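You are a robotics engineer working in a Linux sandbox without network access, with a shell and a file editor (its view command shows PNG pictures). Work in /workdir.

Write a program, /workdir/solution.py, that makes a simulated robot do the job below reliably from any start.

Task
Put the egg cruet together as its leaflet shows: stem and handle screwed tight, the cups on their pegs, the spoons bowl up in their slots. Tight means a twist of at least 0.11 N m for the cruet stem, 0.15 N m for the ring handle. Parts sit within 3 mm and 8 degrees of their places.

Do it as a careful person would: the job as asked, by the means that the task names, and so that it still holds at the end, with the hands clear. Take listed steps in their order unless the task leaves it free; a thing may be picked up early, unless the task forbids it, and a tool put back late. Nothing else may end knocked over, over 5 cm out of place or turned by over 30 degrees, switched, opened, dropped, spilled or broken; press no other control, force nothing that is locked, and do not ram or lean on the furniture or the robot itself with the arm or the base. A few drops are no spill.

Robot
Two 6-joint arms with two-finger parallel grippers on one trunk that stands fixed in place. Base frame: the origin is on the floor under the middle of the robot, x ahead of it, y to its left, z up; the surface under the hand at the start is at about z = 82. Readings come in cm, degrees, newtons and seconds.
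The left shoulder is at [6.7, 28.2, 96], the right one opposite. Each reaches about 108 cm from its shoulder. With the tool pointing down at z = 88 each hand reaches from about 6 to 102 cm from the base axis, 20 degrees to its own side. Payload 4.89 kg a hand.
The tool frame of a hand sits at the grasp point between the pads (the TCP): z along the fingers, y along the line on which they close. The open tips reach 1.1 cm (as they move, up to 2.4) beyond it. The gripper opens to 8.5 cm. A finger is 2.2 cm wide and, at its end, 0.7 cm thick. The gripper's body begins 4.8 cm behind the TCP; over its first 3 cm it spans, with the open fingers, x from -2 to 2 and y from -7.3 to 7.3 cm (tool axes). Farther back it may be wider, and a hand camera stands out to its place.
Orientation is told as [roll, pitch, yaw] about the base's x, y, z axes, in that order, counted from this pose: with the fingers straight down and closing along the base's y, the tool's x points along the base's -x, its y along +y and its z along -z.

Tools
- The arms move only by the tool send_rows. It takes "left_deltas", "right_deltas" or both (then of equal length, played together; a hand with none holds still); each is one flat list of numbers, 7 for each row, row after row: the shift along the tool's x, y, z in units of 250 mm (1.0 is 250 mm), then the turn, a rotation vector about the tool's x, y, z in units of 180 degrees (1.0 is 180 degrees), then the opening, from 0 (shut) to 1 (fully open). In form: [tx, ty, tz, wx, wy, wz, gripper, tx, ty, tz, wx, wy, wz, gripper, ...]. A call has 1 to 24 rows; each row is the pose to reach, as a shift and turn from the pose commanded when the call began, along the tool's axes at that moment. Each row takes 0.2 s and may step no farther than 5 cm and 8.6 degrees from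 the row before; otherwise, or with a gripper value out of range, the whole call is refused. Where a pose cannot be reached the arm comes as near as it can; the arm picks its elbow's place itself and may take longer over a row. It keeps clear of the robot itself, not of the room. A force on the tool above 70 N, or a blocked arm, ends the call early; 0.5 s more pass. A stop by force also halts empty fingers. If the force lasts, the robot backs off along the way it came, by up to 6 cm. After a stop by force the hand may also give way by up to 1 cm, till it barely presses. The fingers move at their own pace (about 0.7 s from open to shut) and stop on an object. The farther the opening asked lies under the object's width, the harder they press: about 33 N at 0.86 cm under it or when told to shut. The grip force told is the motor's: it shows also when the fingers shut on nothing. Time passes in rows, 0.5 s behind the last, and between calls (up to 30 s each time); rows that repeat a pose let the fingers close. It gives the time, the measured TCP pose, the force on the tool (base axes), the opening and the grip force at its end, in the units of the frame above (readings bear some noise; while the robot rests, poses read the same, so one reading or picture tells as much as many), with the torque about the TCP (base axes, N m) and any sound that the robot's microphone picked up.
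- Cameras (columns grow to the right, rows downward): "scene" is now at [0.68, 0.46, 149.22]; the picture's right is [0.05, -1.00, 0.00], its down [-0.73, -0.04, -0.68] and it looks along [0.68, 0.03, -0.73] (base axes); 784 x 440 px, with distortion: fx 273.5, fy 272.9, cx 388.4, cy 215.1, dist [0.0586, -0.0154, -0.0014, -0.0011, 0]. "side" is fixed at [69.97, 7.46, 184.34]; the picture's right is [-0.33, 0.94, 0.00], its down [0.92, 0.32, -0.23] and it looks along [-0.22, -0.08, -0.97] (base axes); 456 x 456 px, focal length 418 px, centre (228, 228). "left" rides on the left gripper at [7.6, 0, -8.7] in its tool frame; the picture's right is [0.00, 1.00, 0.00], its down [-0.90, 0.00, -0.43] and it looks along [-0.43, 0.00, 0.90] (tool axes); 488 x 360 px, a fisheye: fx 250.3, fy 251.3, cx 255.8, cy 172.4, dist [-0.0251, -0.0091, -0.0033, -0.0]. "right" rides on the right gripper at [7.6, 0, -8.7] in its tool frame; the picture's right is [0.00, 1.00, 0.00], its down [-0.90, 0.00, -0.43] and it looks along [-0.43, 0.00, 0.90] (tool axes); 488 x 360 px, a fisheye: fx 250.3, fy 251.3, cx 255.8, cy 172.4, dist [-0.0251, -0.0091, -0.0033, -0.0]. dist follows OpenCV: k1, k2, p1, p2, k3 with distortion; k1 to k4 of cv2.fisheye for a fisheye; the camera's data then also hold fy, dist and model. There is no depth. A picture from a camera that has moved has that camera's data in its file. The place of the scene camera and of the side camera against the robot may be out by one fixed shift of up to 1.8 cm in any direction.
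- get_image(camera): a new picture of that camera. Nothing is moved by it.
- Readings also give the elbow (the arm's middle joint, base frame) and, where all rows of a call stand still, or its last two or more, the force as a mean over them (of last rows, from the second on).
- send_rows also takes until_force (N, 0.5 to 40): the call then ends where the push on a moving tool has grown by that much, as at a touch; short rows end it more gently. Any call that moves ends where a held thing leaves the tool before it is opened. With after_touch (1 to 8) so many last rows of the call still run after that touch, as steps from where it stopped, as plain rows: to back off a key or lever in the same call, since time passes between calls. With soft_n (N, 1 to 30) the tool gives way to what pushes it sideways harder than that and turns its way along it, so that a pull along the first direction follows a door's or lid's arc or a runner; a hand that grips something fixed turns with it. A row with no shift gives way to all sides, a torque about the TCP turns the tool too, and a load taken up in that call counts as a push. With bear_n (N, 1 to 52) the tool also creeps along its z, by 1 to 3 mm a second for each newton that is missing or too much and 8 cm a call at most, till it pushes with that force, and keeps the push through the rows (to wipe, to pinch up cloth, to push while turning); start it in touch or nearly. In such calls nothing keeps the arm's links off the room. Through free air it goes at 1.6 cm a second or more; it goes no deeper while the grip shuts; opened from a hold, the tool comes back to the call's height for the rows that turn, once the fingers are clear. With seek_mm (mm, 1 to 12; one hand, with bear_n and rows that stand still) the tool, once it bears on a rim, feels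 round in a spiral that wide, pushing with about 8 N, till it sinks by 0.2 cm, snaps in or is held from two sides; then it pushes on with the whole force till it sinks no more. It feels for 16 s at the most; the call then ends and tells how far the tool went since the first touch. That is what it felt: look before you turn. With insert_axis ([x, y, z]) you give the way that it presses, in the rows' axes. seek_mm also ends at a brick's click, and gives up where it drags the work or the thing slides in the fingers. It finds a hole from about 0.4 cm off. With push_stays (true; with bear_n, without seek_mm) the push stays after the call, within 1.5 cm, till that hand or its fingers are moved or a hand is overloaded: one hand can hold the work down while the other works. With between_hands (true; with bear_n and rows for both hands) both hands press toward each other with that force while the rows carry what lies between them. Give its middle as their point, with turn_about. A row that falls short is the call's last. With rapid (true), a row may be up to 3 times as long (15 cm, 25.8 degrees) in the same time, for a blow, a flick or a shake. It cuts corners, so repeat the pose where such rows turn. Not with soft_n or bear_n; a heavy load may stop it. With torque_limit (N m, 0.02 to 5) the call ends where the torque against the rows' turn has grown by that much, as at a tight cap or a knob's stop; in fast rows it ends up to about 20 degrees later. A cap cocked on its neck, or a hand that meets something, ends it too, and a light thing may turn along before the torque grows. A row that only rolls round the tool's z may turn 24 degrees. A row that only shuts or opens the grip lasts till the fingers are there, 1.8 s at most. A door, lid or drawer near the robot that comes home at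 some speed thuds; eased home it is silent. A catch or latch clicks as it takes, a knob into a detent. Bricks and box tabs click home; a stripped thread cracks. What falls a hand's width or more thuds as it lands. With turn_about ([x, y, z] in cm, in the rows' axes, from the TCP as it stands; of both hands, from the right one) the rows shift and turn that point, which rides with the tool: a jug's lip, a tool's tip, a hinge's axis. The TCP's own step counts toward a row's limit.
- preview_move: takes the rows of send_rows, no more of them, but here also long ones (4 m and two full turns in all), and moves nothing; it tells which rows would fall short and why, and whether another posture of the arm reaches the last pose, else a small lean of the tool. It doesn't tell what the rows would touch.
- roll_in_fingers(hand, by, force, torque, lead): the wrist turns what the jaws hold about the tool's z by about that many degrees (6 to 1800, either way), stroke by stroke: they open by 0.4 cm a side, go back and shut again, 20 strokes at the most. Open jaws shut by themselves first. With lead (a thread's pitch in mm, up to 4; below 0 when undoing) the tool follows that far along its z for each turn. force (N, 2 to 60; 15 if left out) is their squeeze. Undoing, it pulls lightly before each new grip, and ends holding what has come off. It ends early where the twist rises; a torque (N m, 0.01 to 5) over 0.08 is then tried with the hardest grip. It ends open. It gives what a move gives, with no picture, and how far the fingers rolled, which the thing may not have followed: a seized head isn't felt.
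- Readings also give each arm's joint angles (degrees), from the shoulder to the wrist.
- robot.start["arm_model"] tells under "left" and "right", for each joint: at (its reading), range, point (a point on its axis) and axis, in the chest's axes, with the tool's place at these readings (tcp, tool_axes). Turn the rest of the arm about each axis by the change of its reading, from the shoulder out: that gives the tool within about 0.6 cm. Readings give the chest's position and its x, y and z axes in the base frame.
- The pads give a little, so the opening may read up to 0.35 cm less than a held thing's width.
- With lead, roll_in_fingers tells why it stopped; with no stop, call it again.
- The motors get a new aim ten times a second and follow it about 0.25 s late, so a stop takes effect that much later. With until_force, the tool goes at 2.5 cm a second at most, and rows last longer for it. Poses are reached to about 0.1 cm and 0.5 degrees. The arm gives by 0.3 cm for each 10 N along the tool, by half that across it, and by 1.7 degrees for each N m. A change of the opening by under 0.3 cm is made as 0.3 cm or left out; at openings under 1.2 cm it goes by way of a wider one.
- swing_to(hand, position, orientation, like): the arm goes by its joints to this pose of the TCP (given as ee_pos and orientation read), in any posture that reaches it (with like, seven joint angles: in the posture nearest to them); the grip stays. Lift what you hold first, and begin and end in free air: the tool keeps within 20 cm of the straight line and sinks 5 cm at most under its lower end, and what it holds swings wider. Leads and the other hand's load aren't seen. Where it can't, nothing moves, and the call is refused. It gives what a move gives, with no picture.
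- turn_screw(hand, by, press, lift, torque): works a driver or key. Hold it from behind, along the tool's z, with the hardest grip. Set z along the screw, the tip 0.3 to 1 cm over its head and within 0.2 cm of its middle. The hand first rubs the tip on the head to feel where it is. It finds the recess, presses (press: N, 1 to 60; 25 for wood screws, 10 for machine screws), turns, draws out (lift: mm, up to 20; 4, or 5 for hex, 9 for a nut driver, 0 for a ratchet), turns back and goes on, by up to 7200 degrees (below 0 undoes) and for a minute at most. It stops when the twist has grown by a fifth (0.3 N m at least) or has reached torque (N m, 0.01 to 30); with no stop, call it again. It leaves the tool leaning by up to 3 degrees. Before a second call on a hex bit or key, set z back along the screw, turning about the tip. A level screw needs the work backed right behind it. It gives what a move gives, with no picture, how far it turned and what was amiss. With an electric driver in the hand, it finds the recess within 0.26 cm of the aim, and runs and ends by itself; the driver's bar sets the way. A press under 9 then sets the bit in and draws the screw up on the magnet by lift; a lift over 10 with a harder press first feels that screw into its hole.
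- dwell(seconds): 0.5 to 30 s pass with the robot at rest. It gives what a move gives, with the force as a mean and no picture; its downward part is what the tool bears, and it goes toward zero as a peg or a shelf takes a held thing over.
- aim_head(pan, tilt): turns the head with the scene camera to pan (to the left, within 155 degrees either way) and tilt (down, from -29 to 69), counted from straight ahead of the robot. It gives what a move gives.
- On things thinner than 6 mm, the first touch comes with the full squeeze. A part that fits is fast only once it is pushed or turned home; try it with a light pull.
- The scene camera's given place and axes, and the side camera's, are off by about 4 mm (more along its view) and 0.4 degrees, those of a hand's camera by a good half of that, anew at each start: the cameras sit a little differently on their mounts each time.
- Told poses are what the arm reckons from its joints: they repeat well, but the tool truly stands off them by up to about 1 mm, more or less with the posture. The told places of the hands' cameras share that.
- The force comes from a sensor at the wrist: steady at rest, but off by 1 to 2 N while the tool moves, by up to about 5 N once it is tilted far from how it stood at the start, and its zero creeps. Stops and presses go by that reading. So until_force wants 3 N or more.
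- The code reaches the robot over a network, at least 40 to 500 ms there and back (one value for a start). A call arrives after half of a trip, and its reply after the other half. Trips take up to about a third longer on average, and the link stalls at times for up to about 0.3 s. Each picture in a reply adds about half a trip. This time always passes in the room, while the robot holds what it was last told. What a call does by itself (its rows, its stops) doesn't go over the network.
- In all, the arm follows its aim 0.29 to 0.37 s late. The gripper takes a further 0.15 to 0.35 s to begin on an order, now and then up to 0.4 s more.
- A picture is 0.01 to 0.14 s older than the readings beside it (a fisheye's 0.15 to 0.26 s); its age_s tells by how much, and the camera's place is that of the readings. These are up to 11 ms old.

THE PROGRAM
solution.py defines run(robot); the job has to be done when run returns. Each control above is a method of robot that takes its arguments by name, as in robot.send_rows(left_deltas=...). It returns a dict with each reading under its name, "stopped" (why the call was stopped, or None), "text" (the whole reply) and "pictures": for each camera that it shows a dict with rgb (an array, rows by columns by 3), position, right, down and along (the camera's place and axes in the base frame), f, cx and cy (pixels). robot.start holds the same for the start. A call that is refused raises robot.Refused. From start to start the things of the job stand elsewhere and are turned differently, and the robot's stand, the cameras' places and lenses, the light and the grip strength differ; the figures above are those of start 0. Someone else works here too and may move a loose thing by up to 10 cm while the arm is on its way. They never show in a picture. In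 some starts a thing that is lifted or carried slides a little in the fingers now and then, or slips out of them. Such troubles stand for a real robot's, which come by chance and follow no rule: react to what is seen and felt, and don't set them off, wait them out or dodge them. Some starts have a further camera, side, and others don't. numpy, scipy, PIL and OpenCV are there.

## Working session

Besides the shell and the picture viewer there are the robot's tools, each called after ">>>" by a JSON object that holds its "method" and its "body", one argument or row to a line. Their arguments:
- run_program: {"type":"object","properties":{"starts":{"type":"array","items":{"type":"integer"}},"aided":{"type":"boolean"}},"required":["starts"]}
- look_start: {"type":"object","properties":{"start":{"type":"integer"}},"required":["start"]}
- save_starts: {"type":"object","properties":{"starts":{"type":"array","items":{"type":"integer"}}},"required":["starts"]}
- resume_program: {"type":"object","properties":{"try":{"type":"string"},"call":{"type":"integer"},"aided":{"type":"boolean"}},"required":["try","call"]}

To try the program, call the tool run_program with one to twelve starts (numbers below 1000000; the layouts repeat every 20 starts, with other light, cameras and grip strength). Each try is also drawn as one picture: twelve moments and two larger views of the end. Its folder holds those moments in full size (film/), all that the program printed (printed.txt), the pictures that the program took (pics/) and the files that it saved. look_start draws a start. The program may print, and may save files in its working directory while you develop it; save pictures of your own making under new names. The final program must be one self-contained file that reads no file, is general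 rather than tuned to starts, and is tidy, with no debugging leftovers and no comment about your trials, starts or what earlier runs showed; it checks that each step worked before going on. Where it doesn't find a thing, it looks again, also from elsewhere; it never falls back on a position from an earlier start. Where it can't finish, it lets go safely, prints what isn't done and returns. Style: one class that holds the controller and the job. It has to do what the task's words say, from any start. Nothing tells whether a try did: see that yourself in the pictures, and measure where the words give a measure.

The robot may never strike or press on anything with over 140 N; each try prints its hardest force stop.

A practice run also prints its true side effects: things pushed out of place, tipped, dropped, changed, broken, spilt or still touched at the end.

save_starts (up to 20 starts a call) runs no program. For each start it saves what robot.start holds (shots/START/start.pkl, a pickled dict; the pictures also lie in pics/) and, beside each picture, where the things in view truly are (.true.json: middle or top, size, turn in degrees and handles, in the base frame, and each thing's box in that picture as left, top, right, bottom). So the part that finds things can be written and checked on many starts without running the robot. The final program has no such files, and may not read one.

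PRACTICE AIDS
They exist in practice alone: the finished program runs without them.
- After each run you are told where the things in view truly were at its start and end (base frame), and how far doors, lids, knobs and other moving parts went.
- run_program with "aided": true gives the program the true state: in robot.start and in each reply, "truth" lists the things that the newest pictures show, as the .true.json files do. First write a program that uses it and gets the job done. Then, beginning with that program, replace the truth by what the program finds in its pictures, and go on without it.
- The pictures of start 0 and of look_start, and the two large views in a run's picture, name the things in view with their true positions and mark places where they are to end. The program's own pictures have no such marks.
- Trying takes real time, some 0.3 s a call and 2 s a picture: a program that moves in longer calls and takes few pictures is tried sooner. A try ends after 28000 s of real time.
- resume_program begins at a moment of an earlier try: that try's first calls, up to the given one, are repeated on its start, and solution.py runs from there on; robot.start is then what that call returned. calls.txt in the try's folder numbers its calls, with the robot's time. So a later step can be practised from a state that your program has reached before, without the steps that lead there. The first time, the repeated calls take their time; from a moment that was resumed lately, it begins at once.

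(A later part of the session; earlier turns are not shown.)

```bash
cd /workdir/dev; cat p6_job.py | head -620
```

```text
    # ------------------------------------------------------------ finding the parts

    def missing(self, kind):
        return kind.count - sum(part.kind is kind for part in self.parts)

    def seated(self, *kinds):
        return [part for part in self.parts if part.seat is not None and any(part.kind is kind for kind in kinds)]

    def forget(self, part):
        self.parts = [other for other in self.parts if other is not part]
        self.lost.insert(0, at_height(middle(part.kind, part.pose), TABLE + 2))

    def spot(self, x, y, z=3.0):
        """A point given from where the base stood at first: away from the robot, to its left, over the table."""
        return place(self.bench, np.array([x, y, z], float))

    def nearer_hand(self, point):
        return "left" if place(inverse(self.bench), point)[1] > 0 else "right"

    def scan(self, spots, distance):
        """Pictures of some spots from several sides, with the area that they cover."""
        hand = self.nearer_hand(spots[0])
        views = [view for i, spot in enumerate(spots)
                 for view in self.observe(hand, spot, distance, SIDE[hand] * (-1) ** i * np.array([-55, 0, 55]))]
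        return Record(views=views, centre=np.mean(spots, 0), half=np.ptp(spots, axis=0)[:2] / 2 + 0.5 * distance)

    def detect(self, area, kind, tilt):
        """Where a part may rest at this tilt in a scanned area, as (score, pose).

        An unusual tilt counts for less, and so does a place that has misled before or lies behind the board, by the leaflet.
        """
        if len(area.views) < 2 or not self.missing(kind):
            return []
        base, racked = self.base["right"][0], kind is SPOON and not tilt
        known = [place(part.pose, part.kind.look.skin) for part in self.parts]
        farthest, finds = 11.5 if kind is CUP or self.lost else 9.0, []
        rear = place(inverse(self.bench), self.board)[:, 0].max() if len(self.board) and kind is not CUP else farthest
        for on_base in (False, True)[:1 + (apart(area.centre, base) < 12 and not racked)]:
            views = without(area.views, known + [self.fixtures["base"]] * (not on_base))
            maps = plan_maps(views, area.centre, area.half)
            grid = np.dstack(np.broadcast_arrays(maps.xs[None], maps.ys[:, None], base[2]))
            x, y, _ = np.moveaxis(place(inverse(self.bench), grid), -1, 0)
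            maps.barred = (x > farthest + 0.3) | (np.abs(y) > 48) | ((np.linalg.norm(grid - base, axis=2) < 9) != on_base)
            heights = (BASE_HEIGHT,) if on_base else (RACK_HEIGHT,) if racked else (0.0, BOARD_HEIGHT)
            for pose in candidates(views, maps, kind, tilt, heights, 40 if kind is HANDLE and not tilt else self.missing(kind) + 11):
                point = middle(kind, pose)
                depth = place(inverse(self.bench), point)[0]
                if depth < farthest:
                    doubt = (0.05 * (tilt not in kind.tilts[:2]) + 0.03 * sum(apart(point, lost) < 2 for lost in self.lost)
                             + 0.1 * (depth > rear and not on_base))
                    finds.append((likeness(views, kind, pose) + 0.08 * (not colour_weight(kind, tilt)) - doubt, pose))
        return finds

    def likeliest(self, area, kind):
        """The best find in an area, as a list of one or none."""
        finds = []
        for tilt in kind.tilts:
            finds = ranked(finds + self.detect(area, kind, tilt))[:1]
            if finds and finds[0][0] > SURE + 0.07:
                break
        return finds

    def taken(self, point):
        return any(apart(point, middle(part.kind, part.pose)) < 1.8 for part in self.parts)

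    def note(self, kind, finds, enough):
        """Takes the best finds for the missing parts, as far as they score enough. Tells whether there was one."""
        count = len(self.parts)
        for score, pose in ranked(finds):
            if score >= enough and self.missing(kind) and not self.taken(middle(kind, pose)):
                self.parts.append(Record(kind=kind, pose=pose, seat=None, tight=False))
        return len(self.parts) > count

    def examine(self, kind, doubts, enough):
        """Takes a close look at these places, one by one, while a part of this kind is missing. Returns the weak finds."""
        seen, weak = [], []
        for point in doubts:
            if self.missing(kind) and len(seen) < 4 and not self.taken(point) and all(apart(point, other) > 5 for other in seen):
                seen.append(point)
                area = self.scan([point], CLOSE)
                while self.note(kind, finds := self.likeliest(area, kind), SURE):
                    pass
                weak += finds
        self.note(kind, weak, enough)
        return weak

    def survey(self, spots, distance, kinds, enough):
        """Looks over some spots. Forgets loose parts that are gone from there and notes the missing ones that it finds.

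        What lies, or is doubtful from afar, gets a close look. Returns the weak finds of the last kind.
        """
        area, weak = self.scan(spots, distance), []
        for part in list(self.parts):
            if part.seat is None and len(area.views) > 1 and min(apart(part.pose[0], spot) for spot in spots) < 7:
                if likeness(area.views, part.kind, refine(area.views, part.kind, part.pose, 0.4, (1.0, 0.3))[0]) < 0.22:
                    self.forget(part)
        for kind in kinds:
            finds = self.detect(area, kind, 0)
            self.note(kind, finds, SURE)
            if kind is SPOON:
                self.note_rack()
            finds = [(score + 0.1, pose) for score, pose in finds if score > 0.36]
            finds += [find for tilt in kind.tilts[1:] for find in self.detect(area, kind, tilt) if find[0] > 0.28]
            weak = self.examine(kind, [middle(kind, pose) for _, pose in ranked(finds)], enough)
        return weak

    def note_rack(self):
        """Squares up the spoons that hang in their rack, and notes the rack round them."""
        spoons = [part for part in self.parts if part.kind is SPOON and part.seat is None and standing(part.pose)]
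        if len(spoons) > 1:
            first, *_, last = sorted((at_height(part.pose[0], TABLE + RACK_HEIGHT) for part in spoons), key=lambda p: p[1])
            for part in spoons:
                part.pose = at_height(part.pose[0], first[2]), turn(Z, bearing(last - first))
            if not self.seated(SPOON):
                self.fixtures["rack"], self.board = rack_round(first, last)

    def take_stock(self):
        """Looks over the board and the tray on the two sides of the base."""
        self.survey([self.spot(-1, 21), self.spot(-1, 33)], 30, (PLATE, STEM, SPOON, COLLAR, HANDLE), FAINT)
        self.note_rack()
        self.survey([self.spot(-1, -21), self.spot(-1, -33)], 30, [CUP], FAINT)

    def hunt(self, kind):
        """Looks for a part where one was last seen, then all over the work place; in the end a weak find has to do."""
        count, weak, self.sought = self.missing(kind), [], len(self.lost)
        areas = [[point] for point in self.lost[:2]]
        for x in (2, -18):
            for side in ((-1, 1) if kind is CUP else (1, -1)):
                areas += [[self.spot(x, side * y) for y in ys] for ys in ((20, 36), (4,))]
        for spots in areas:
            weak += self.survey(spots, 27, [kind], FAIR)
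            if self.missing(kind) < count:
                return
        if not self.note(kind, ranked(weak)[:1], FAINT):
            raise Setback(f"a {kind.name} is not to be found")

    def inspect(self):
        """Measures the cruet anew, as it may have slid or turned, and forgets the parts that are not on their seats."""
        base = self.base[self.busy]
        hand = min(HANDS, key=lambda hand: apart(base[0], SHOULDER[hand]) - 4 * (hand == self.busy))
        base, seated = self.base[hand], self.seated(*STEPS)
        bodies = [Record(**{**vars(part.kind.look.bodies[0]), "at": place(inverse(base), part.pose[0])})
                  for part in self.seated(STEM, CUP, PLATE)]
        views = self.observe(hand, base[0] + (5 if self.seated(PLATE) else 0) * Z, 26, [-75, 0, 75])
        pose = locate_base(views, shape(BASE.bodies + bodies), base)
        if not pose:
            raise Setback("the cruet is not to be seen")
        change = compose(pose, inverse(base))
        self.base = {hand: compose(change, self.base[hand]) for hand in HANDS}
        self.fixtures["base"] = place(pose, BASE.skin)
        top = max(part.kind.seat for part in seated) if seated else None
        for part in seated:
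            part.pose = compose(change, part.pose)
            if part.kind is PLATE and not self.seated(SPOON):
                self.skew = plate_skew(views, pose)
                part.pose = compose(pose, (PLATE.seat * Z, turn(Z, 30 + self.skew)))
            if part.kind.count > 1 or (part.kind.seat == top and not part.tight):
                if not (shown(views, part) or shown(self.scan([middle(part.kind, part.pose)], CLOSE).views, part)):
                    self.forget(part)

    # ------------------------------------------------------------ planning

    def strain(self, room, hand, pose, width, back, lift, bound=np.inf):
        """What speaks against working at a pose that is left backward or upward; infinite from the bound on."""
        arm = posture(hand, pose)
        cost = ((angle_between(pose[1][:, 2], -Z) / 20) ** 2 + (arm.roll / 130) ** 4 + max(0.0, 4 - arm.spare)
                + 0.015 * apart(pose[0], SHOULDER[hand]) + 0.2 * (hand != self.busy))
        cost += 3 * sum(hand == other and apart(pose[0], point) < 2 and np.allclose(pose[1], axes, atol=0.35)
                        for other, (point, axes) in self.tried) ** 2
        gap = 1.2 if abs(arm.roll) < 170 and posture(hand, raised(pose, max(lift, 4))).spare > -2.2 else 0.0
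        for near in (pose, backed(pose, back / 2), backed(pose, back), raised(pose, lift / 2), raised(pose, lift)):
            if cost + 3 * (1.2 - gap) >= bound or gap < 0.25:
                return np.inf
            gap = min(gap, self.clearance(room, hand, near, width))
        return cost + 3 * (1.2 - gap) if gap >= 0.25 else np.inf

    def plan(self, part, targets, steepest):
        """The easiest way to take a part and bring it to one of these targets (hand, seat, pose), or None."""
        kind, room = part.kind, self.room(part, board=True)
        best, bound, puts = None, 30.0, {}
        for grasp in grasps(kind, part.pose, steepest):
            width, back = grasp.pinch.opening, stand_off(kind, grasp.hold)
            pick = compose(part.pose, grasp.hold)
            picks = {hand: grasp.cost + self.strain(room, hand, pick, width, back, self.lift(part), bound) for hand in HANDS}
            for hand, seat, target in targets:
                if picks[hand] < bound:
                    put = compose(target, grasp.hold)
                    key = hand, width, *np.round(put[0], 1), *np.round(put[1].ravel(), 2)
                    if key not in puts:
                        lift = HOVER + (0 if seat is None else kind.entry)
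                        above = lowest_tip(put, grasp.pinch.width) > TABLE + (0.05 if standing(target) else -0.3)
                        puts[key] = self.strain(room, hand, put, width, back, lift, bound) if above else np.inf
                    if picks[hand] + puts[key] < bound:
                        bound = picks[hand] + puts[key]
                        best = Record(hand=hand, part=part, grasp=grasp, seat=seat, target=target, cost=bound)
        return best

    def lift(self, part):
        """How far a part has to be lifted to be free."""
        sunk = part.seat is not None or (part.kind.pegged and standing(part.pose))
        return HOVER + (max(part.kind.entry, 1.2) if sunk else 0)

    def seats(self, kind, only=None):
        """The free places on the cruet for this kind of part, or only this one, as targets."""
        free = set(range(kind.count)).difference(part.seat for part in self.seated(kind))
        targets = []
        for hand, base in self.base.items():
            for seat in free if only is None else [only]:
                out = heading(60 * seat + (30 + self.skew) * (kind is SPOON))
                point = kind.seat * Z + out * (PEG_CIRCLE if kind is CUP else SLOT_CIRCLE if kind is SPOON else 0)
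                spins = [bearing(out) - 90] if kind is SPOON else range(30, 390, 60 if kind is PLATE else 15)
                targets += [(hand, seat, compose(base, (point, turn(Z, spin)))) for spin in spins]
        return targets

    def free_spot(self, part):
        """A place on the bare table in front of the base."""
        room = self.room(part)
        return max((self.spot(-20, y, 0) for y in (0, -8, 8, -16, 16)),
                   key=lambda spot: min(room.query(spot)[0], 10.0) - 0.01 * abs(spot[1]))

    def stands(self, part):
        """Targets on the bare table, upright."""
        spot = self.free_spot(part)
        return [(hand, None, resting(part.kind, spot, turn(Z, yaw))) for hand in HANDS for yaw in range(0, 360, 15)]

    def beds(self, part, onward):
        """Targets on the bare table, lying so that the part is easily brought on to these others from there."""
        spot, pose = self.free_spot(part), part.pose
        found = []
        for yaw in range(0, 360, 30):
            part.pose = resting(part.kind, spot, tipped(yaw, part.kind.tilts[1]))
            plan = self.plan(part, onward, 65)
            if plan:
                found.append((plan.cost, part.pose))
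        part.pose = pose
        least = min((cost for cost, _ in found), default=0)
        return [(hand, None, bed) for cost, bed in found if cost < least + 1.5 for hand in HANDS]

    def choose(self, part):
        """A plan that brings a loose part to its seat or a stage nearer to it, or None."""
        kind, seats = part.kind, self.seats(part.kind)
        onward = seats if kind is SPOON else self.stands(part)
        if standing(part.pose):
            plan = self.plan(part, seats, 32)
        else:
            plan = self.plan(part, onward, 65)
        if (not plan or plan.cost > 17) and apart(middle(kind, part.pose), self.free_spot(part)) > 3:
            if not standing(part.pose):
                plan = self.plan(part, self.beds(part, onward), 50) or plan
            elif kind is not SPOON:
                plan = plan or self.plan(part, onward, 50)
        return plan

    def make_way(self, spoon, bound):
        """A plan that passes a seated spoon on to a farther slot, to free one for this spoon, or None.

        Both moves have to cost less than the bound.
        """
        best = None
        for other in self.seated(SPOON):
            plan = self.plan(other, self.seats(SPOON), 32)
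            if plan:
                pose, other.pose = other.pose, plan.target
                follow = self.plan(spoon, self.seats(SPOON, other.seat), 32 if standing(spoon.pose) else 65)
                other.pose = pose
< truncated lines 267-327 >
... pointing(yaw, 30 if part.kind is HANDLE else 18)
                    start = at_height(hook, skin[:, 2].min() + 0.2) - axes @ [1.1, 0, tip_reach(0)], axes
                    cost = max(self.strain(room, hand, (start[0] + way * length, axes), 0.0, 4, 0, bound + freedom)
                               for length in (0, RAKE / 2, RAKE)) - freedom
                    if cost < bound:
                        best, bound = (hand, start, RAKE * way), cost
        return best

    def rake(self, part):
        """Draws a part that cannot be gripped where it lies into the open, with the tips of the shut fingers."""
        kind = part.kind
        part.pose = self.confirm(self.scan([middle(kind, part.pose)], CLOSE).views, part, 0.5)
        stroke = None if kind.pegged and standing(part.pose) else self.plan_rake(part)
        if stroke:
            hand, start, way = stroke
            self.travel(hand, backed(start, 4), 0.1)
            self.move(hand, start, step=0.4, until_force=4)
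            self.move(hand, (self.aim[hand][0] + way, start[1]), step=0.4, until_force=7)
            self.move(hand, backed(self.aim[hand], 4), step=1.5)
        self.forget(part)
        if not stroke:
            raise Setback(f"no way to take the {kind.name}")
        self.examine(kind, [middle(kind, part.pose) + way], FAINT)

    def carry(self, plan):
        """Takes a part, sets it down as planned and looks whether it stays there."""
        hand, part = plan.hand, plan.part
        self.tried.append((hand, compose(part.pose, plan.grasp.hold)))
        self.take(plan)
        smooth = self.lower(plan)
        self.held, self.tried = None, []
        part.pose, part.seat = plan.target, plan.seat
        self.grip(hand, plan.grasp.pinch.opening)
        self.move(hand, backed(self.aim[hand], stand_off(part.kind, plan.hold)), step=2.5)
        if part.seat is None:
            self.confirm([self.look(hand)], part, 0.3)
        elif part.kind is PLATE or not smooth or not shown([self.look(hand)], part):
            self.inspect()

    def approach(self, hand, part, grasp):
        """Measures a part from two sides and puts the open fingers round it."""
        kind, opening = part.kind, grasp.pinch.opening
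        pose = compose(part.pose, grasp.hold)
        yaw, back = lean_and_yaw(hand, pose)[1], stand_off(kind, grasp.hold)
        aside = yaw - np.copysign(70, yaw - lean_and_yaw(hand, self.aim[hand])[1])
        views = self.observe(hand, place(part.pose, Z * grasp.pinch.height), CLOSE, [aside])
        self.travel(hand, backed(pose, back), opening)
        part.pose = self.confirm(views + [self.look(hand)], part, 0.5)
        pose = compose(part.pose, hold_of(kind, part.pose, grasp))
        if self.move(hand, backed(pose, back - 0.8), pose, step=0.5, until_force=5):
            if np.linalg.norm(self.pose(hand)[0] - pose[0]) > 0.4:
                self.move(hand, backed(pose, back))
                if standing(part.pose) or len(self.tried) % 2:
                    self.forget(part)
                else:
                    self.rake(part)
                raise Setback(f"the fingers met something at the {kind.name}")

    def take(self, plan):
        """Grips a part and lifts it free. The plan's hold is then the tool's pose in the part's frame."""
        hand, part, pinch = plan.hand, plan.part, plan.grasp.pinch
        self.approach(hand, part, plan.grasp)
        width = self.grip(hand, 0.0)
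        if abs(width - pinch.width) > 0.35:
            self.grip(hand, pinch.opening)
            self.move(hand, backed(self.aim[hand], stand_off(part.kind, plan.grasp.hold)), step=2.5)
            self.forget(part)
            raise Setback(f"the fingers missed the {part.kind.name}")
        point, axes = compose(inverse(part.pose), self.pose(hand))
        plan.hold = point + axes[:, 1] * ((Z * pinch.height - point) @ axes[:, 1]), axes
        self.held, lift, part.seat = plan, self.lift(part), None
        self.move(hand, raised(self.aim[hand], lift), step=1.5)
        if self.width(hand) < width - 0.3:
            self.grip(hand, 0.0)
            self.check_hold(self.look(hand), plan)
            self.move(hand, raised(compose(part.pose, plan.hold), lift), step=1.5)

    def check_hold(self, view, plan):
        """Corrects the hold by the hand's picture: the part may have slid down or swivelled between the pads."""
        kind, pinch, tool = plan.part.kind, plan.grasp.pinch, self.pose(plan.hand)
        if not self.holds(plan):
            raise Setback(f"the {kind.name} has left the fingers")
        point, axes = compose(tool, inverse(plan.hold))
        play = [(tool[1][:, 1], 2)]
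        if kind is SPOON:
            play = [(tool[1][:, 1], 1 if standing(plan.part.pose) else 4), (np.cross(tool[1][:, 1], Z), 8)]
        found = []
        for slid in np.arange(0.0, 2.1 if self.width(plan.hand) > pinch.width - 0.4 else 5.1, 0.5):
            swivels = [swing(axis, angle, axes[:, 2] * pinch.height + slid * Z) for axis, angle in play]
            found.append(fit([view], kind.look, (point - slid * Z, axes), [shift(Z, 0.25), *swivels]))
        pose, score = max(found, key=lambda candidate: candidate[1])
        if score < found[0][1] + 0.08:
            pose = found[0][0]
        slid = point[2] - pose[0][2]
        if kind is SPOON:
            plan.hold = compose(inverse(follow_tip(view, pose, place(pose, Z * pinch.height))), tool)
        elif slid > 0.3:
            plan.hold = compose(inverse((point - slid * Z, axes)), tool)

    def holds(self, plan):
        return self.width(plan.hand) > 0.2

    def slot_seen(self, view, target, aside):
        """A spoon's target as this view shows the plate, shifted across the slot toward the camera."""
        point, axes = target
        out = axes[:, 1]
        plate = point - SLOT_CIRCLE * out + (PLATE.seat - SPOON.seat) * Z, turn(Z, bearing(out))
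        seen, score = fit([view], PLATE.look, plate, [shift(X, 0.3), shift(Y, 0.3)])
        if score > 0.25:
            point = at_height(place(seen, SLOT_CIRCLE * X), point[2])
        return point + out * aside * np.sign((view.position - point) @ out), axes

    def lower(self, plan):
        """Brings the held part down onto its target. Where it stands on a rim, it feels round or tries beside it.

        A spoon has to be felt to rest on its shoulder. Tells whether all went so smoothly that the base cannot have been shifted.
        """
        hand, kind = plan.hand, plan.part.kind
        entry = 0.0 if plan.seat is None else kind.entry
        slotted, hold, felt = kind is SPOON and entry > 0, plan.hold, False
        self.travel(hand, raised(compose(plan.target, plan.hold), entry + HOVER), held=plan.part, hold=plan.hold)
        heights = np.r_[np.arange(entry + 0.3, entry - 0.45, -0.16), np.arange(entry - 0.5, 0.5, -0.55),
                        np.arange(min(0.5, entry - 0.5), -0.7 if slotted else -0.5 if entry else -1.2, -0.16)]
        for aside in SLOT_TRIES if slotted else (0.0, 0.0):
            view = self.look(hand)
            self.check_hold(view, plan)
            point, axes = compose(self.slot_seen(view, plan.target, aside) if slotted else plan.target, plan.hold)
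            within = 0.05 if slotted or kind is PLATE else 0.09
            over = self.steer(hand, (point + (entry + 0.45) * Z, axes), inverse(plan.hold)[0], within if entry else np.inf)
            point = at_height(over, point[2])
            touched = self.play(hand, [self.eased(hand, (point + height * Z, axes)) for height in heights], until_force=4)
            home = point[2] + (min(0.6, entry / 2) if entry else np.inf)
            if self.pose(hand)[0][2] > home and not slotted:
                self.play(hand, [self.aim[hand]] * 2, bear_n=8, seek_mm=4, insert_axis=(-axes[2]).tolist())
                felt = True
            if self.pose(hand)[0][2] <= home and (touched or not slotted):
                return not felt and np.linalg.norm(plan.hold[0] - hold[0]) < 1.0
            self.move(hand, (point + (entry + HOVER) * Z, axes))
        raise Setback(f"the {kind.name} does not go onto its seat")

    def twist(self, hand, count):
        return np.mean([self.call("dwell", seconds=0.5)[f"{hand}_ft_torque"][2] for _ in range(count)])

    def screw(self, part):
        """Turns a seated part in half turns till it is snug, then in small steps till it has its twist.

        The hand presses down meanwhile, so that the loose base stays put, and centres itself anew after each stroke.
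        """
        kind, pinch, room = part.kind, part.kind.pinches[0], self.room(part)
        hold = hold_of(kind, part.pose, Record(pinch=pinch, spin=0, lean=0))
        point, back = compose(part.pose, hold)[0], stand_off(kind, hold)
        hand = min(HANDS, key=lambda hand: self.strain(
            room, hand, (point, pointing(posture(hand, (point, DOWN)).pan)), pinch.opening, back, 0))
        point = at_height(self.base[hand][0], point[2])
        last = posture(hand, (point, DOWN)).pan - 90
        yaw = last + (110 + wrap(bearing(part.pose[1][:, 0]) - last - 110, 180) if kind.period else 180)
        wide = 1.3 + 2 * np.abs(kind.look.skin[:, 0]).max()
        self.travel(hand, (point + back * Z, pointing(yaw)), wide)
        if self.move(hand, (point, pointing(yaw)), step=0.5, until_force=5):
            raise Setback(f"the fingers met something at the {kind.name}")
        zero, snug = self.twist(hand, 4), 0
        for _ in range(18):
            if abs(self.grip(hand, 0.0) - pinch.width) > 0.45:
                break
            first = self.pose(hand)[0]
            while yaw > last + (-50 if snug else 3) and not part.tight:
                here = self.aim[hand][0]
                if snug:
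                    self.play(hand, [(here, pointing(yaw - 3.0))], bear_n=12)
                    twist = self.reading(hand, "ft_torque")[2] - zero
                    part.tight = twist > kind.twist - 0.04 and self.twist(hand, 3) - zero > kind.twist - 0.02
                    snug -= twist < 0.06
                else:
                    steps = np.linspace(yaw, last, int(np.ceil((yaw - last) / 7.6)) + 1)[1:25]
                    snug = 8 * self.play(hand, [(here, pointing(step)) for step in steps], bear_n=8, torque_limit=0.1)
                yaw = lean_and_yaw(hand, self.aim[hand])[1]
                part.pose = part.pose[0], turn(Z, yaw)
            point = at_height((first + self.pose(hand)[0]) / 2, point[2])
            self.grip(hand, wide)
            if part.tight:
                part.pose = raised(part.pose, -0.35)
                self.move(hand, raised(self.aim[hand], back), step=2.5)
                return
            self.play(hand, [(point, pointing(yaw + step)) for step in np.r_[0:181:22.5, 180]])
            yaw += 180
        raise Setback(f"the {kind.name} does not come tight")

    # ------------------------------------------------------------ the job

    def undone(self):
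        """The kinds of parts that are not yet as the leaflet shows, in its order."""
        askew = abs(self.skew) > 3 and not self.seated(COLLAR)
        return [kind for kind in STEPS if (kind is PLATE and askew)
                or sum(part.tight or not kind.twist for part in self.seated(kind)) < kind.count]

    def advance(self, kind):
        if len(self.seated(kind)) < kind.count:
            self.fetch(kind)
            if not self.undone():
                self.inspect()
        elif kind is PLATE:
            plan = self.plan(self.seated(PLATE)[0], self.seats(PLATE, 0), 32)
            if not plan:
                raise Setback("no way to set the plate straight")
            self.carry(plan)
        else:
            self.screw(self.seated(kind)[0])
            self.inspect()

    def set_aside(self, plan):
        """Lowers the held part to the bare table: as it stood or lay before, a spoon nearly flat."""
        part, pinch, room = plan.part, plan.grasp.pinch, self.room(plan.part)
        tips = (60, -60) if part.kind is SPOON and standing(part.pose) else (0,)
        spot = self.free_spot(part)
        targets = [resting(part.kind, spot, turn(Z, yaw) @ part.pose[1] @ turn(plan.hold[1][:, 1], tip))
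                   for yaw in range(0, 360, 30) for tip in tips]
        plan.seat = None
        plan.target = min(targets, key=lambda target: self.strain(room, plan.hand, compose(target, plan.hold), pinch.opening, 4, 2))
        self.lower(plan)

    def recover(self):
        """Frees the hand after a setback, and looks the cruet over if the hand was at work on it."""
        hand, plan = self.busy, self.held
        at_cruet = apart(self.aim[hand][0], self.base[hand][0]) < 11
        if plan:
            self.grip(hand, 0.0)
            if self.holds(plan):
                self.set_aside(plan)
            part, self.held = plan.part, None
            part.pose = compose(self.pose(hand), inverse(plan.hold))
            if plan.seat is not None and apart(part.pose[0], plan.target[0]) < 1.0:
                part.pose, part.seat = plan.target, plan.seat
            else:
                self.forget(part)
        if self.opening[hand] == 0.0:
            self.grip(hand, self.width(hand) + 1.5)
        self.move(hand, backed(self.aim[hand], 5.0), step=1.0, until_force=10)
        if at_cruet:
            self.inspect()

    def let_go(self):
        """Lowers what the hand still holds till it rests on something, and leaves it there."""
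        hand, (point, axes) = self.busy, self.aim[self.busy]
        self.move(hand, (at_height(point, TABLE + 2.5), axes), step=0.5, until_force=4)
        self.grip(hand, self.held.grasp.pinch.opening)
        self.held = None
        self.move(hand, backed(self.aim[hand], 6.0), step=1.0, until_force=10)

    def assemble(self):
        """Works through the leaflet, going on after setbacks as long as there is hope."""
        setbacks, troubled, stocked = 0, False, False
        for _ in range(90):
            try:
                if len(self.base) < len(HANDS):
                    self.find_base()
                elif troubled:
                    self.recover()
                elif setbacks >= 12 or not self.undone():
                    break
                elif not stocked:
                    stocked = True
                    self.take_stock()
                else:
                    self.advance(self.undone()[0])
                troubled = False
            except Setback as setback:
                print("Setback:", setback)
                setbacks, troubled = setbacks + 1, not troubled or self.held is not None
                if setbacks > 15:
                    break
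        with suppress(Setback):
            if self.held:
                self.let_go()
            if self.busy:
                self.park(self.busy)
        left = ", ".join(kind.name for kind in self.undone())
        print(f"Not done: {left}." if left else "The cruet is put together.")


def run(robot):
    Cruet(robot).assemble()
```

```bash
cd /workdir/dev; sed -n 262,330p p6_job.py; echo ------; cat p1_head.py
```

```text
            plan = self.plan(other, self.seats(SPOON), 32)
            if plan:
                pose, other.pose = other.pose, plan.target
                follow = self.plan(spoon, self.seats(SPOON, other.seat), 32 if standing(spoon.pose) else 65)
                other.pose = pose
                if follow and max(plan.cost, follow.cost) < bound:
                    best, bound = plan, max(plan.cost, follow.cost)
        return best

    def make_room(self, part):
        """A plan that takes the nearest seated cup off the base, where a fallen part lies hemmed in."""
        cups = sorted(self.seated(CUP), key=lambda cup: apart(cup.pose[0], middle(part.kind, part.pose)))
        return next(filter(None, (self.plan(cup, self.stands(cup), 32) for cup in cups[:2])), None)

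    def fetch(self, kind):
        """Brings one more part of this kind to its seat, or a stage nearer to it. What has fallen on the base goes first."""
        loose = sorted((part for part in self.parts if part.kind is kind and part.seat is None),
                       key=lambda part: (standing(part.pose) == (kind is SPOON), abs(part.pose[0][1] - self.bench[0][1])))
        if not loose or (self.missing(kind) and len(self.lost) > self.sought):
            return self.hunt(kind)
        fallen = [part for part in loose if apart(middle(kind, part.pose), self.base["right"][0]) < 10]
        loose = fallen or loose
        plan = next(filter(None, map(self.choose, loose)), None)
        if kind is SPOON and not plan:
            plan = self.make_way(loose[0], np.inf)
        elif kind is SPOON and plan.seat is not None and plan.cost > 13:
            plan = self.make_way(plan.part, plan.cost - 3) or plan
        elif not plan and fallen and kind is CUP:
            plan = self.make_room(fallen[0])
        return self.carry(plan) if plan else self.rake(loose[0])

    # ------------------------------------------------------------ handling the parts

    def confirm(self, views, part, reach):
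        """The pose at which these views show a part; a loose one is forgotten if they do not show it."""
        kind = part.kind
        point, axes = refine(views, kind, part.pose, reach)[0] if views else part.pose
        if not views or likeness(views, kind, (point, axes)) < 0.25 or likeness(views[-1:], kind, (point, axes)) < 0.15:
            if part.seat is None:
                self.forget(part)
            raise Setback(f"the {kind.name} is not where it was")
        if kind is SPOON and standing(part.pose):
            return at_height(point, part.pose[0][2]), part.pose[1]
        roll = wrap(bearing(axes[2]) - 90, 180)
        if kind is SPOON and abs(roll) < 13:  # it lies flat: so slight a roll does not show in a picture
            axes = axes @ turn(Z, roll)
        floors = (BASE_HEIGHT,) if apart(point, self.base["right"][0]) < 9 else (0.0, BOARD_HEIGHT)
        gap = min(TABLE + np.array(floors) - bottom(kind, (point, axes)), key=abs)
        return point + Z * gap * (abs(gap) < 0.45), axes

    def plan_rake(self, part):
        """The best stroke that draws a part into the open: (hand, the tool's pose at its start, the shift), or None."""
        room, skin, centre = self.room(part), place(part.pose, part.kind.look.skin), middle(part.kind, part.pose)
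        best, bound, hedge = None, np.inf, self.room(part, board=True)
        for way in map(heading, range(0, 360, 15)):
            gaps = [room.query(skin + way * length)[0].min() for length in np.linspace(0, RAKE, 10)]
            if min(gaps[1:]) < min(gaps[0] - 0.05, 0.3):
                continue
            freedom = (2 * min(room.query(centre + RAKE * way + 6 * Z)[0], 8.0)
                       + 2 * min(hedge.query(skin + RAKE * way)[0].min(), 2.0) - 0.5 * way @ self.bench[1][:, 0])
            hook = centre + way * (((skin - centre) @ way).min() - 1.4)
            for hand in HANDS:
                for yaw in bearing(self.bench[1][:, 0]) + np.array([0, -25, 25, -50, 50]):
                    if part.kind is HANDLE:
                        hook = place(part.pose, HANDLE.look.bodies[1].at) - 0.3 * heading(yaw)
                    axes = pointing(yaw, 30 if part.kind is HANDLE else 18)
                    start = at_height(hook, skin[:, 2].min() + 0.2) - axes @ [1.1, 0, tip_reach(0)], axes
                    cost = max(self.strain(room, hand, (start[0] + way * length, axes), 0.0, 4, 0, bound + freedom)
                               for length in (0, RAKE / 2, RAKE)) - freedom
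------
"""Puts the egg cruet together: stem, cups, spoon plate, collar, ring handle, spoons.

Lengths are in cm and angles in degrees. Parts are found by fitting their outlines to the pictures of the hand
cameras; a pose is a pair (point, rotation matrix).
"""
from contextlib import suppress
from types import SimpleNamespace as Record

import cv2
import numpy as np
from scipy.optimize import least_squares
from scipy.spatial import cKDTree
from scipy.spatial.transform import Rotation

HANDS = ("left", "right")
X, Y, Z = np.eye(3)
DOWN = np.diag([-1.0, 1.0, -1.0])
FULL_WIDTH = 8.5
TABLE = 82.0
SILVER, GILT = 0, 1
SIDE = {"left": 1, "right": -1}
SHOULDER = {hand: np.array([6.0, 42.0 * SIDE[hand], 96.0]) for hand in HANDS}
CAMERA, GAZE = np.array([7.6, 0.0, -8.7]), np.array([-0.43, 0.0, 0.903])
CLOSE = 19.0  # the camera's distance for a close look
FAINT, FAIR, SURE = 0.38, 0.47, 0.55  # how well a part has to match the pictures
HOVER = 2.5  # how far a part is kept over its place, which is also how far it may slide in the fingers
RAKE = 4.5  # how far a part is drawn out of a corner
SLOT_TRIES = (0, 0.08, -0.08, 0, 0.16, -0.16, 0.04, -0.04, 0.24, -0.24, 0.12, -0.12, 0.33, -0.33, 0)  # across a slot

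# Straight edges of the open gripper as its own camera sees them (tool frame, from - to); the other finger mirrors them.
GRIPPER_EDGES = (
    (-1.164, 4.275, 1.186, -1.167, 4.275, -1.838), (0.794, 4.237, 1.137, -0.530, 4.222, 1.136),
    (0.977, 4.882, 1.077, 0.963, 4.319, 1.069), (0.650, 5.727, -1.973, 0.692, 5.692, -0.344),
    (1.550, 3.155, -4.605, 1.606, 2.284, -5.635), (1.680, 3.061, -6.653, 1.657, 4.053, -5.502),
    (-1.262, 6.259, -3.843, -1.341, 6.015, -6.160), (1.104, 7.199, -7.062, 1.148, 7.544, -4.091),
    (0.999, 1.419, -4.776, 0.989, 0.936, -4.769), (0.972, 0.715, -4.783, 0.988, 0.206, -4.930),
    (0.610, 6.646, -3.097, 0.713, 6.111, -2.993))
```

```bash
cd /workdir/dev; cat p4_parts.py; cat fake.py
```

```text
# ---------------------------------------------------------------- the parts

BOARD_HEIGHT, BASE_HEIGHT, RACK_HEIGHT, PEG_CIRCLE, SLOT_CIRCLE = 0.95, 1.4, 1.6, 6.8, 3.8

BASE_DISC = shape([lathe([(0, -0.05), (9.0, 0), (0, 0)], [1])])
BASE_PINS = shape([lathe([(0, 0), (2.0, 0), (1.0, 1.2), (0.3, 1.2), (0.3, 2.3), (0, 2.3)], [1, 2, 4])]
                  + [lathe([(0, 0), (0.4, 0), (0.4, 1.0), (0, 1.0)], [1, 2], PEG_CIRCLE * heading(yaw))
                     for yaw in range(0, 360, 60)])
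BASE = shape(BASE_DISC.bodies + BASE_PINS.bodies)


def pinch(height, bite, width, opening, spins=range(0, 360, 15), ahead=0.0):
    """A way to grip a part: at this height on its axis, the finger tips this far beyond, the hand at these spins.

    On a part that stands, the pads' middle is set ahead of the axis, toward the part's front.
    """
    return Record(height=height, bite=bite, width=width, opening=opening, spins=spins, ahead=ahead)


def kind(name, look, pinches, seat, entry, count=1, period=0, tilts=(0, 90), guard=0.12, pegged=False, twist=0.0):
    """A kind of part; its frame has the origin at its foot and z along its axis.

    Its seat lies this high over the base's top, and it slides onto it by entry. It looks the same after a turn by period
    (0: round), comes to rest at these tilts, and the finger tips stay guard above its foot. Pegged parts wait sunk into
    a holder; a twist (N m) is what it is screwed to.
    """
    return Record(name=name, look=look, pinches=pinches, seat=seat, entry=entry, count=count, period=period, tilts=tilts,
                  guard=guard, pegged=pegged, twist=twist, middle=Z * look.skin[:, 2].max() / 2)


STEM = kind("stem", shape([lathe(
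    [(0, 0), (1.0, 0), (1.0, 0.7), (0.7, 1.3), (0.7, 3.0), (1.05, 3.5), (1.05, 6.2), (0.75, 6.7), (1.05, 7.25), (1.05, 7.5),
     (0.275, 7.5), (0.275, 11.5), (0, 11.5)], [9, 11])]),
    [pinch(5.4, 0.7, 2.08, 3.7)], seat=1.5, entry=0.8, pegged=True, twist=0.27)
CUP = kind("cup", shape([lathe(
    [(0, 0), (1.55, 0), (1.55, 0.1), (0.7, 0.5), (0.7, 1.4), (1.1, 1.55), (1.6, 2.1), (1.95, 2.9), (2.06, 3.7), (2.06, 5.2),
     (1.94, 5.2), (1.94, 5.1), (0, 5.1)], [9, 10], step=0.2)]),
    [pinch(4.0, 1.8, 4.1, 5.6)], seat=0.0, entry=1.0, count=6, tilts=(0, 83, 50, 180), guard=1.15)
PLATE = kind("plate", shape(
    [lathe([(0, 0), (4.78, 0), (4.78, 0.35), (1.2, 0.35), (1.2, 1.6), (0.33, 1.6), (0.33, 0)], [2, 3, 4, 5], step=0.25)],
    [line for yaw in range(0, 360, 60) for line in joined(
        [turn(Z, yaw) @ [SLOT_CIRCLE + 0.2 * a, 0.45 * b, 0.35] for a, b in ((1, 1), (-1, 1), (-1, -1), (1, -1), (1, 1))])]),
    [pinch(1.2, 0.7, 2.37, 3.9)], seat=8.7, entry=4.0, period=60, tilts=(0, 15), guard=0.5)
COLLAR = kind("collar", shape([lathe(
    [(0.4, 0), (0.83, 0), (1.03, 0.18), (1.03, 1.22), (0.83, 1.4), (0.4, 1.4), (0.4, 0)], [5], step=0.1)], metal=GILT),
    [pinch(0.8, 0.6, 2.04, 3.5)], seat=10.3, entry=2.4, guard=0.2)
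HANDLE = kind("handle", shape([
    lathe([(0, 0), (0.9, 0), (0.9, 1.25), (0.6, 1.9), (0, 1.9)], [1], step=0.08),
    lathe([(1.61 + 0.35 * np.cos(a), 0.35 * np.sin(a)) for a in np.radians(range(0, 391, 30))], at=(0, 0, 3.78), axes=turn(X, 90), step=0.2)]),
    [pinch(4.8, 1.7, 0.74, 2.6, (0, 180)), pinch(3.8, 1.1, 3.88, 5.5, (90, 270))],
    seat=12.1, entry=0.6, period=180, tilts=(0, 97, 84), guard=-0.08, pegged=True, twist=0.21)
SPOON = kind("spoon", shape([
    lathe([(np.sin(a), -1.54 * np.cos(a)) for a in np.linspace(0, np.pi, 25)], at=(0, 0.22, 8.51), axes=np.diag([1, 0.2, 1]), step=0.1),
    lathe([(0, 0), (0.13, 0.04), (0.24, 0.16), (0.31, 0.34), (0.34, 0.55), (0.34, 6.64), (0.69, 6.64), (0.69, 7.04), (0, 7.04)],
          axes=np.diag([1, 0.34, 1]), step=0.12)],
    metal=GILT, patch=np.array([(x, 0.2, z) for x in (-0.45, 0, 0.45) for z in (7.9, 8.5, 9.1)]), grazing=11),
    [pinch(8.45, 1.15, 1.97, 2.8, (90, 270), 0.7)], seat=2.5, entry=6.55, count=6, period=180, guard=-0.08, pegged=True)
STEPS = (STEM, CUP, PLATE, COLLAR, HANDLE, SPOON)


def middle(kind, pose):
    return place(pose, kind.middle)


def bottom(kind, pose):
    return place(pose, kind.look.skin)[:, 2].min()


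def standing(pose):
    return pose[1][2, 2] > 0.97


def tipped(yaw, tilt):
    return turn(Z, yaw) @ turn(X, tilt)


def resting(kind, spot, axes):
    """The pose of a part that rests with its middle over a spot of a level surface."""
    return spot - flat(axes @ kind.middle) - Z * (kind.look.skin @ axes[2]).min(), axes


def locate_base(views, look, near):
    """The base's pose near this one, turned from it by half a peg's pitch at most; None if the views do not show it."""
    if len(views) < 2:
        return None
    disc = search(plan_maps(views, near[0], (15, 15)), BASE_DISC, [(near[0][2], np.eye(3))], 1, 6)[0]
    point = fit(views, BASE_DISC, disc, [shift(X, 0.5), shift(Y, 0.5), shift(Z, 0.5)])[0][0]
    found = [fit(views, look, (point, near[1] @ turn(Z, yaw)), [swing(Z, 5)], (1,)) for yaw in range(-25, 30, 10)]
    found += [fit(views, look, near, [shift(X, 0.5), shift(Y, 0.5), swing(Z, 5)], (1.0, 0.3))]
    pose, score = fit(views, look, max(found, key=lambda candidate: candidate[1])[0],
                      [shift(X, 0.2), shift(Y, 0.2), shift(Z, 0.3), swing(Z, 2)])
    return (at_height(pose[0], TABLE + BASE_HEIGHT), pose[1]) if score > 0.3 else None


def plate_skew(views, base):
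    """How far the seated plate's slots are turned from midway between the base's pegs."""
    found = [fit(views, PLATE.look, compose(base, (PLATE.seat * Z, turn(Z, yaw))),
                 [shift(X, 0.2), shift(Y, 0.2), shift(Z, 0.2), swing(Z, 6)]) for yaw in range(0, 60, 10)]
    axes = max(found, key=lambda candidate: candidate[1])[0][1]
    return wrap(bearing(axes[:, 0] @ base[1]) - 30, 60)


def refine(views, kind, pose, reach, scales=(1.0, 0.3, 0.1)):
    """Fits a part to views, within about this far of a pose. Returns the pose and its score."""
    freedoms = [shift(X, reach), shift(Y, reach), shift(Z, min(reach, 0.15))]
    about, angle = pose[1] @ kind.middle, min(20.0, np.degrees(reach / kind.middle[2]))
    if abs(pose[1][2, 2]) > 0.99:
        return fit(views, kind.look, pose, freedoms + [swing(Z, 15 * reach)] * bool(kind.period), scales)
    freedoms += [swing(Z, angle, about)]
    pose = fit(views, kind.look, pose, freedoms, scales[:2])[0]
    freedoms += [swing(np.cross(Z, pose[1][:, 2]), angle, about)] + [swing(pose[1][:, 2], 40 * reach)] * bool(kind.period)
    return fit(views, kind.look, pose, freedoms, scales[1:])


def settle(views, kind, pose):
    """The best fit of a lying part near a pose, from starts that are turned, shifted and rolled."""
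    point, (yaw, tilt) = middle(kind, pose), (bearing(pose[1][:, 2]) + 90, angle_between(pose[1][:, 2], Z))
    starts = [(yaw + off, tilt, 0, ahead) for off in (-25, 0, 25, 180) for ahead in (-1.2, 0, 1.2)]
    starts += [(yaw, 90, roll, 0) for roll in (-40, -28, -16, 16, 28, 40) if kind.period]
    poses = [pose]
    for yaw, tilt, roll, ahead in starts:
        axes = tipped(yaw, tilt) @ turn(Z, roll)
        poses.append(refine(views, kind, (point + ahead * flat(axes[:, 2]) - axes @ kind.middle, axes), 0.7, (1.0, 0.3))[0])
    return refine(views, kind, max(poses, key=lambda pose: likeness(views, kind, pose)), 0.4)[0]


def without(views, clouds):
    """The views with these things, given as points on them, left out."""
    left = []
    for view in views:
        valid = np.ones_like(view.valid)
        for cloud in clouds:
            ahead = cloud[(cloud - view.position) @ view.axes[:, 2] > 1.0]
            if len(ahead):
                cv2.fillConvexPoly(valid, cv2.convexHull(np.round(project(view, ahead)).astype(np.int32)), 0)
        left.append(masked(view, cv2.erode(valid, np.ones((3, 3)))))
    return left


def colour_weight(kind, tilt):
    """How much a part's colour counts beside its edges: gilt is rare here, and lying parts show weak edges."""
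    return 0.5 if kind.look.metal == GILT or tilt > 20 else 0.0


def likeness(views, kind, pose):
    colour = colour_weight(kind, angle_between(pose[1][:, 2], Z)) * (1.0 if standing(pose) else 0.5)
    return verdict(views, kind.look, pose) + colour * min(sheen(views, kind.look, pose), 0.4)


def shown(views, part):
    """Whether one of the views shows a part at its pose, a gilt one also by its colour."""
    pose = refine(views, part.kind, part.pose, 0.2, (1.0, 0.3))[0] if views else None
    return any(likeness([view], part.kind, pose) > (0.48 if part.kind.look.metal == GILT else 0.3) for view in views)


def candidates(views, maps, kind, tilt, heights, count):
    """Likely poses of a part that rests at this tilt and one of these heights."""
    if tilt % 180:
        yaws = np.linspace(0, 360, int(max(24, 9 * kind.middle[2])), endpoint=False)
    else:
        yaws = np.linspace(0, kind.period, 12 if kind.period else 1, endpoint=False)
    found = []
    for height in heights:
        rests = [resting(kind, Z * (TABLE + height), tipped(yaw, tilt)) for yaw in yaws]
        for pose in search(maps, kind.look, [(point[2], axes) for point, axes in rests], count,
                           1.0 if tilt or kind is HANDLE else 2.0, colour_weight(kind, tilt)):
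            found.append(refine(views, kind, pose, 0.5, (1.0, 0.3))[0])
    found.sort(key=lambda pose: -likeness(views, kind, pose))
    settled = []
    for pose in found if tilt % 180 else ():
        if len(settled) < 3 and all(apart(middle(kind, pose), middle(kind, other)) > 1.0 for other in settled):
            settled.append(settle(views, kind, pose))
    return settled + found


def ranked(finds):
    return sorted(finds, key=lambda find: -find[0])


def rack_round(first, last):
    """Points on the rack whose outermost spoons hang here (rail, two posts, two pegs in front) and on the board under it."""
    length = apart(first, last)
    xs = np.linspace(-3.1, length + 3.1, 66)
    points = [(x, y, z) for x in xs for y in np.linspace(-1.5, 1.5, 8)
              for z in (np.arange(-0.4, 6.7, 0.5) if x in xs[[0, 3, -4, -1]] else (6.2, 6.6))]
    pegs = [circle(0.25, 5)[0] + (length / 2 + x, 9.5, z) for x in (0.5, 11.0) for z in (-0.4, 0.15)]
    board = [(x, y, BOARD_HEIGHT - RACK_HEIGHT) for x in np.linspace(-3.5, length + 3.5, 80) for y in np.linspace(-2, 14, 48)]
    pose = first, turn(Z, bearing(last - first))
    return place(pose, np.vstack([points, *pegs])), place(pose, np.array(board))


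# ---------------------------------------------------------------- holding parts

def hold_of(kind, pose, grasp):
    """The tool's pose in the frame of a part that rests at this pose.

    Where the finger tips would strike what it rests on, the part is taken nearer to the pads' lowest corner.
    """
    up, pinch = pose[1][2], grasp.pinch
    spin = grasp.spin if standing(pose) else grasp.spin + wrap(bearing(up) - grasp.spin, 180)
    axes = pointing(spin, grasp.lean)
    sideways, _, deep = np.abs(up @ axes) + 1e-6
    spare = pinch.height * up[2] - (kind.look.skin @ up).min() - kind.guard
    share = max(0.15, sideways / (sideways + 1.5 * deep))
    margin = min(1.1, max(share * spare, spare - pinch.bite * deep) / sideways)
    bite = min(pinch.bite, (spare - margin * sideways) / deep)
    contact = np.array([np.sign(up @ axes[:, 0]) * (margin - 1.1), 0, tip_reach(pinch.width) - bite])
    return Z * pinch.height + Y * pinch.ahead * standing(pose) - axes @ contact, axes


def grasps(kind, pose, steepest):
    """The ways to take a part with the fingers closing level and the tool leaning by at most this much.

    A spoon has to be held so that the camera sees its tip past its bowl.
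    """
    found = []
    for pinch in kind.pinches:
        for spin in pinch.spins:
            if standing(pose) or abs(wrap(bearing(pose[1][2]) - spin, 180)) < (40 if kind.period else 7.6):
                for lean in range(-180, 180, 5 if kind is SPOON else 10):
                    grasp = Record(pinch=pinch, spin=spin, lean=lean)
                    grasp.hold = hold_of(kind, pose, grasp)
                    grasp.slant = angle_between(pose[1] @ grasp.hold[1][:, 2], -Z)
                    grasp.cost = 0.1 * max(0.0, 25 - angle_between(place(grasp.hold, CAMERA), Z)) * (kind is SPOON)
                    found += [grasp] * bool(grasp.slant <= steepest and grasp.cost < 1.1)
    return sorted(found, key=lambda grasp: grasp.slant)


def follow_tip(view, pose, pivot):
    """A held spoon's pose, swung about a pivot till its tip lies where the even colour of its handle ends in the view."""
    across = pose[1][:, 0]
    across = across * np.sign(np.cross(across, pose[0] - pivot) @ (view.position - pivot))
    angles = np.arange(-10, 12, 0.1)
    turns = Rotation.from_rotvec(np.outer(angles, across), degrees=True).as_matrix()
    tip = pose[0] + np.outer(np.linspace(-0.15, 0.15, 5), across) - pivot
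    colours = sample(view.rgb.astype(np.float32), project(view, pivot + tip @ turns.transpose(0, 2, 1))).mean(1)
    colours = 3 * colours - 2 * colours.mean(1, keepdims=True)
    change = np.linalg.norm(cv2.filter2D(colours, -1, np.repeat([[-1], [1]], 18, axis=0) / 18), axis=1)
    for low, high in ((-2.5, 3.0), (-7.0, 7.0)):
        ends = np.flatnonzero((change > 23) & (low < angles) & (angles < high))
        if len(ends):
            swung = turn(across, angles[ends[0] + change[ends[0]:ends[0] + 25].argmax()] - 0.4)
            return pivot + swung @ (pose[0] - pivot), swung @ pose[1]
    return pose


def stand_off(kind, hold):
    """How far the tool has to go back from this hold till the finger tips are well clear of the part."""
    return 3.9 - place(inverse(hold), kind.look.skin)[:, 2].min()


def lowest_tip(pose, width):
    return place(pose, np.array([(x, 0, tip_reach(width)) for x in (-1.1, 1.1)]))[:, 2].min()
"""kinematic dry run of the planner on stored stocks"""
import sys, pickle, time, glob, os
open('/tmp/all%s.py'%os.getpid(),'w').write(''.join(open(f).read() for f in sorted(glob.glob("/workdir/dev/p[1-6]_*.py")))); exec(compile(open('/tmp/all%s.py'%os.getpid()).read(),'/tmp/all%s.py'%os.getpid(),'exec'))
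np.set_printoptions(suppress=True,precision=1,linewidth=200)
KK={k.name:k for k in STEPS}
class Robot:
    Refused=ValueError
    def __init__(s,state): s.start=state; s.s=dict(state); s.s['t']=0; s.s['stopped']=None
    def send_rows(s,**a):
        h='left' if 'left_deltas' in a else 'right'; R=np.reshape(a[h+'_deltas'],(-1,7)); assert len(R)<=24,len(R)
        p=np.array(s.s[h+'_ee_pos']); A=Rotation.from_euler('xyz',s.s[h+'_orientation'],degrees=True).as_matrix()@DOWN
        last=np.zeros(3),Rotation.identity()
        for r in R:
            q=r[:3]*25,Rotation.from_rotvec(r[3:6]*np.pi); w=(last[1].inv()*q[1]).as_rotvec(degrees=True)
            assert np.linalg.norm(q[0]-last[0])<=5 and np.linalg.norm(w)<=(24 if np.hypot(*w[:2])<.5 else 8.6),(w,q[0]-last[0]); last=q
        s.s[h+'_ee_pos']=p+A@last[0]; s.s[h+'_orientation']=Rotation.from_matrix(A@last[1].as_matrix()@DOWN).as_euler('xyz',degrees=True)
        s.s[h+'_gripper_width']=max(R[-1,6]*8.5,s.w); s.s['t']+=.2*len(R)+.7; s.s['stopped']='torque' if 'torque_limit' in a else None; s.s[h+'_ft_torque']=[0,0,.4 if R[-1,6]==0 else 0]
        return dict(s.s)
    def dwell(s,seconds):
        for h in HANDS: s.s[h+'_ft_torque']=[0,0,.4 if s.c.opening[h]==0 else 0]
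        return dict(s.s)
shown=lambda v,p:True
class Dry(Cruet):
    def look(s,h): return None
    def confirm(s,v,part,reach): return part.pose
    def check_hold(s,v,plan): pass
    def inspect(s): pass
    def slot_seen(s,v,t,a): return t
    def examine(s,kind,d,e): pass
    def rake(s,part):
        st=s.plan_rake(part); s.robot.w=0; Cruet.rake(s,part); s.out.append('RAKE %s %s %s yaw %.0f'%(part.kind.name,st[0][0],st[2],lean_and_yaw(st[0],st[1])[1]))
        part.pose=part.pose[0]+st[2]*.85,part.pose[1]; s.parts.append(part)
    def screw(s,part): s.robot.w=part.kind.pinches[0].width; Cruet.screw(s,part); s.out.append('screw '+s.busy[0]); part.pose=part.pose[0],turn(Z,s.hy)
    def carry(s,plan):
        part=plan.part; s.robot.w=plan.grasp.pinch.width; put=compose(plan.target,plan.grasp.hold)
        if part.kind is SPOON: s.out.append('%s%s%.0f'%('>'*(part.seat is not None),plan.hand[0],plan.grasp.slant))
        elif plan.cost>8 or plan.seat is None: s.out.append('%s%s%s c%.0f'%(part.kind.name[:2],' ' if plan.seat is not None else '*' if standing(plan.target) else '_',plan.hand[0],plan.cost))
        Cruet.carry(s,plan)
    def hunt(s,kind): raise RuntimeError('hunt '+kind.name)
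def dry(run,to=None,spin=0,hy=None):
    S=pickle.load(open(f'/workdir/runs/{run}/stock.pkl','rb')); r=Robot(S['state']); r.w=0; c=Dry(r); r.c=c; c.out=[]
    c.base,c.bench,c.fixtures=S['base'],S['bench'],S['fixtures']; c.busy='right'; parts=[(n,p) for n,p in S['parts'] if p[1][2,2]>.99 or not os.path.exists(f'/workdir/runs/{run}/close.pkl')]
    parts+=[(d[1],d[4]) for d in pickle.load(open('/workdir/dev/close_true.pkl','rb')) if d[0]==run]
    for t in pickle.load(open(f'/workdir/runs/{run}/truth.pkl','rb')) or []:
        if t['name']=='ring handle' and t['tilt']<5: parts=[x for x in parts if x[0]!='handle']+[('handle',(np.array(t['centre'])-2.9*Z,turn(Z,t['yaw'])))]
    parts+=[('cup',(c.spot(-14,-40,0),np.eye(3)))]*(6-sum(n=='cup' for n,p in parts))
    c.parts=[Record(kind=KK[n],pose=p,seat=None,tight=False) for n,p in parts]; c.hy=np.random.uniform(0,180) if hy is None else hy
    if to is not None:
        ch=compose((at_height(to,TABLE),turn(Z,spin)),inverse((c.bench[0],np.eye(3)))); c.bench=compose(ch,c.bench); c.base={h:compose(ch,b) for h,b in c.base.items()}; c.fixtures={k:place(ch,f) for k,f in c.fixtures.items()}
        for p in c.parts: p.pose=compose(ch,p.pose)
    c.out.append('(%.0f,%.0f)y%.0f h%.0f'%(*c.bench[0][:2],bearing(c.bench[1][:,0]),c.hy)); c.note_rack(); t=time.time()
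    try:
        for i in range(40):
            if c.undone(): c.advance(c.undone()[0])
    except (Setback,RuntimeError) as e: c.out.append('!!'+str(e))
    print(run[9:],'%.0fs cpu %.0f'%(c.state['t'],time.time()-t),'|'.join(c.out).replace('sp r 10/10','R').replace('sp l 10/10','L').replace('screw ','S'),flush=True); return c
if __name__=='__main__':
    R=[os.path.basename(r) for r in sorted(glob.glob('/workdir/runs/01[69]_*')+glob.glob('/workdir/runs/021_*')) if '019_start103' not in r]
    for run in (R[int(sys.argv[1])::2] if len(sys.argv[1])==1 else sys.argv[1:]): dry(run)
```

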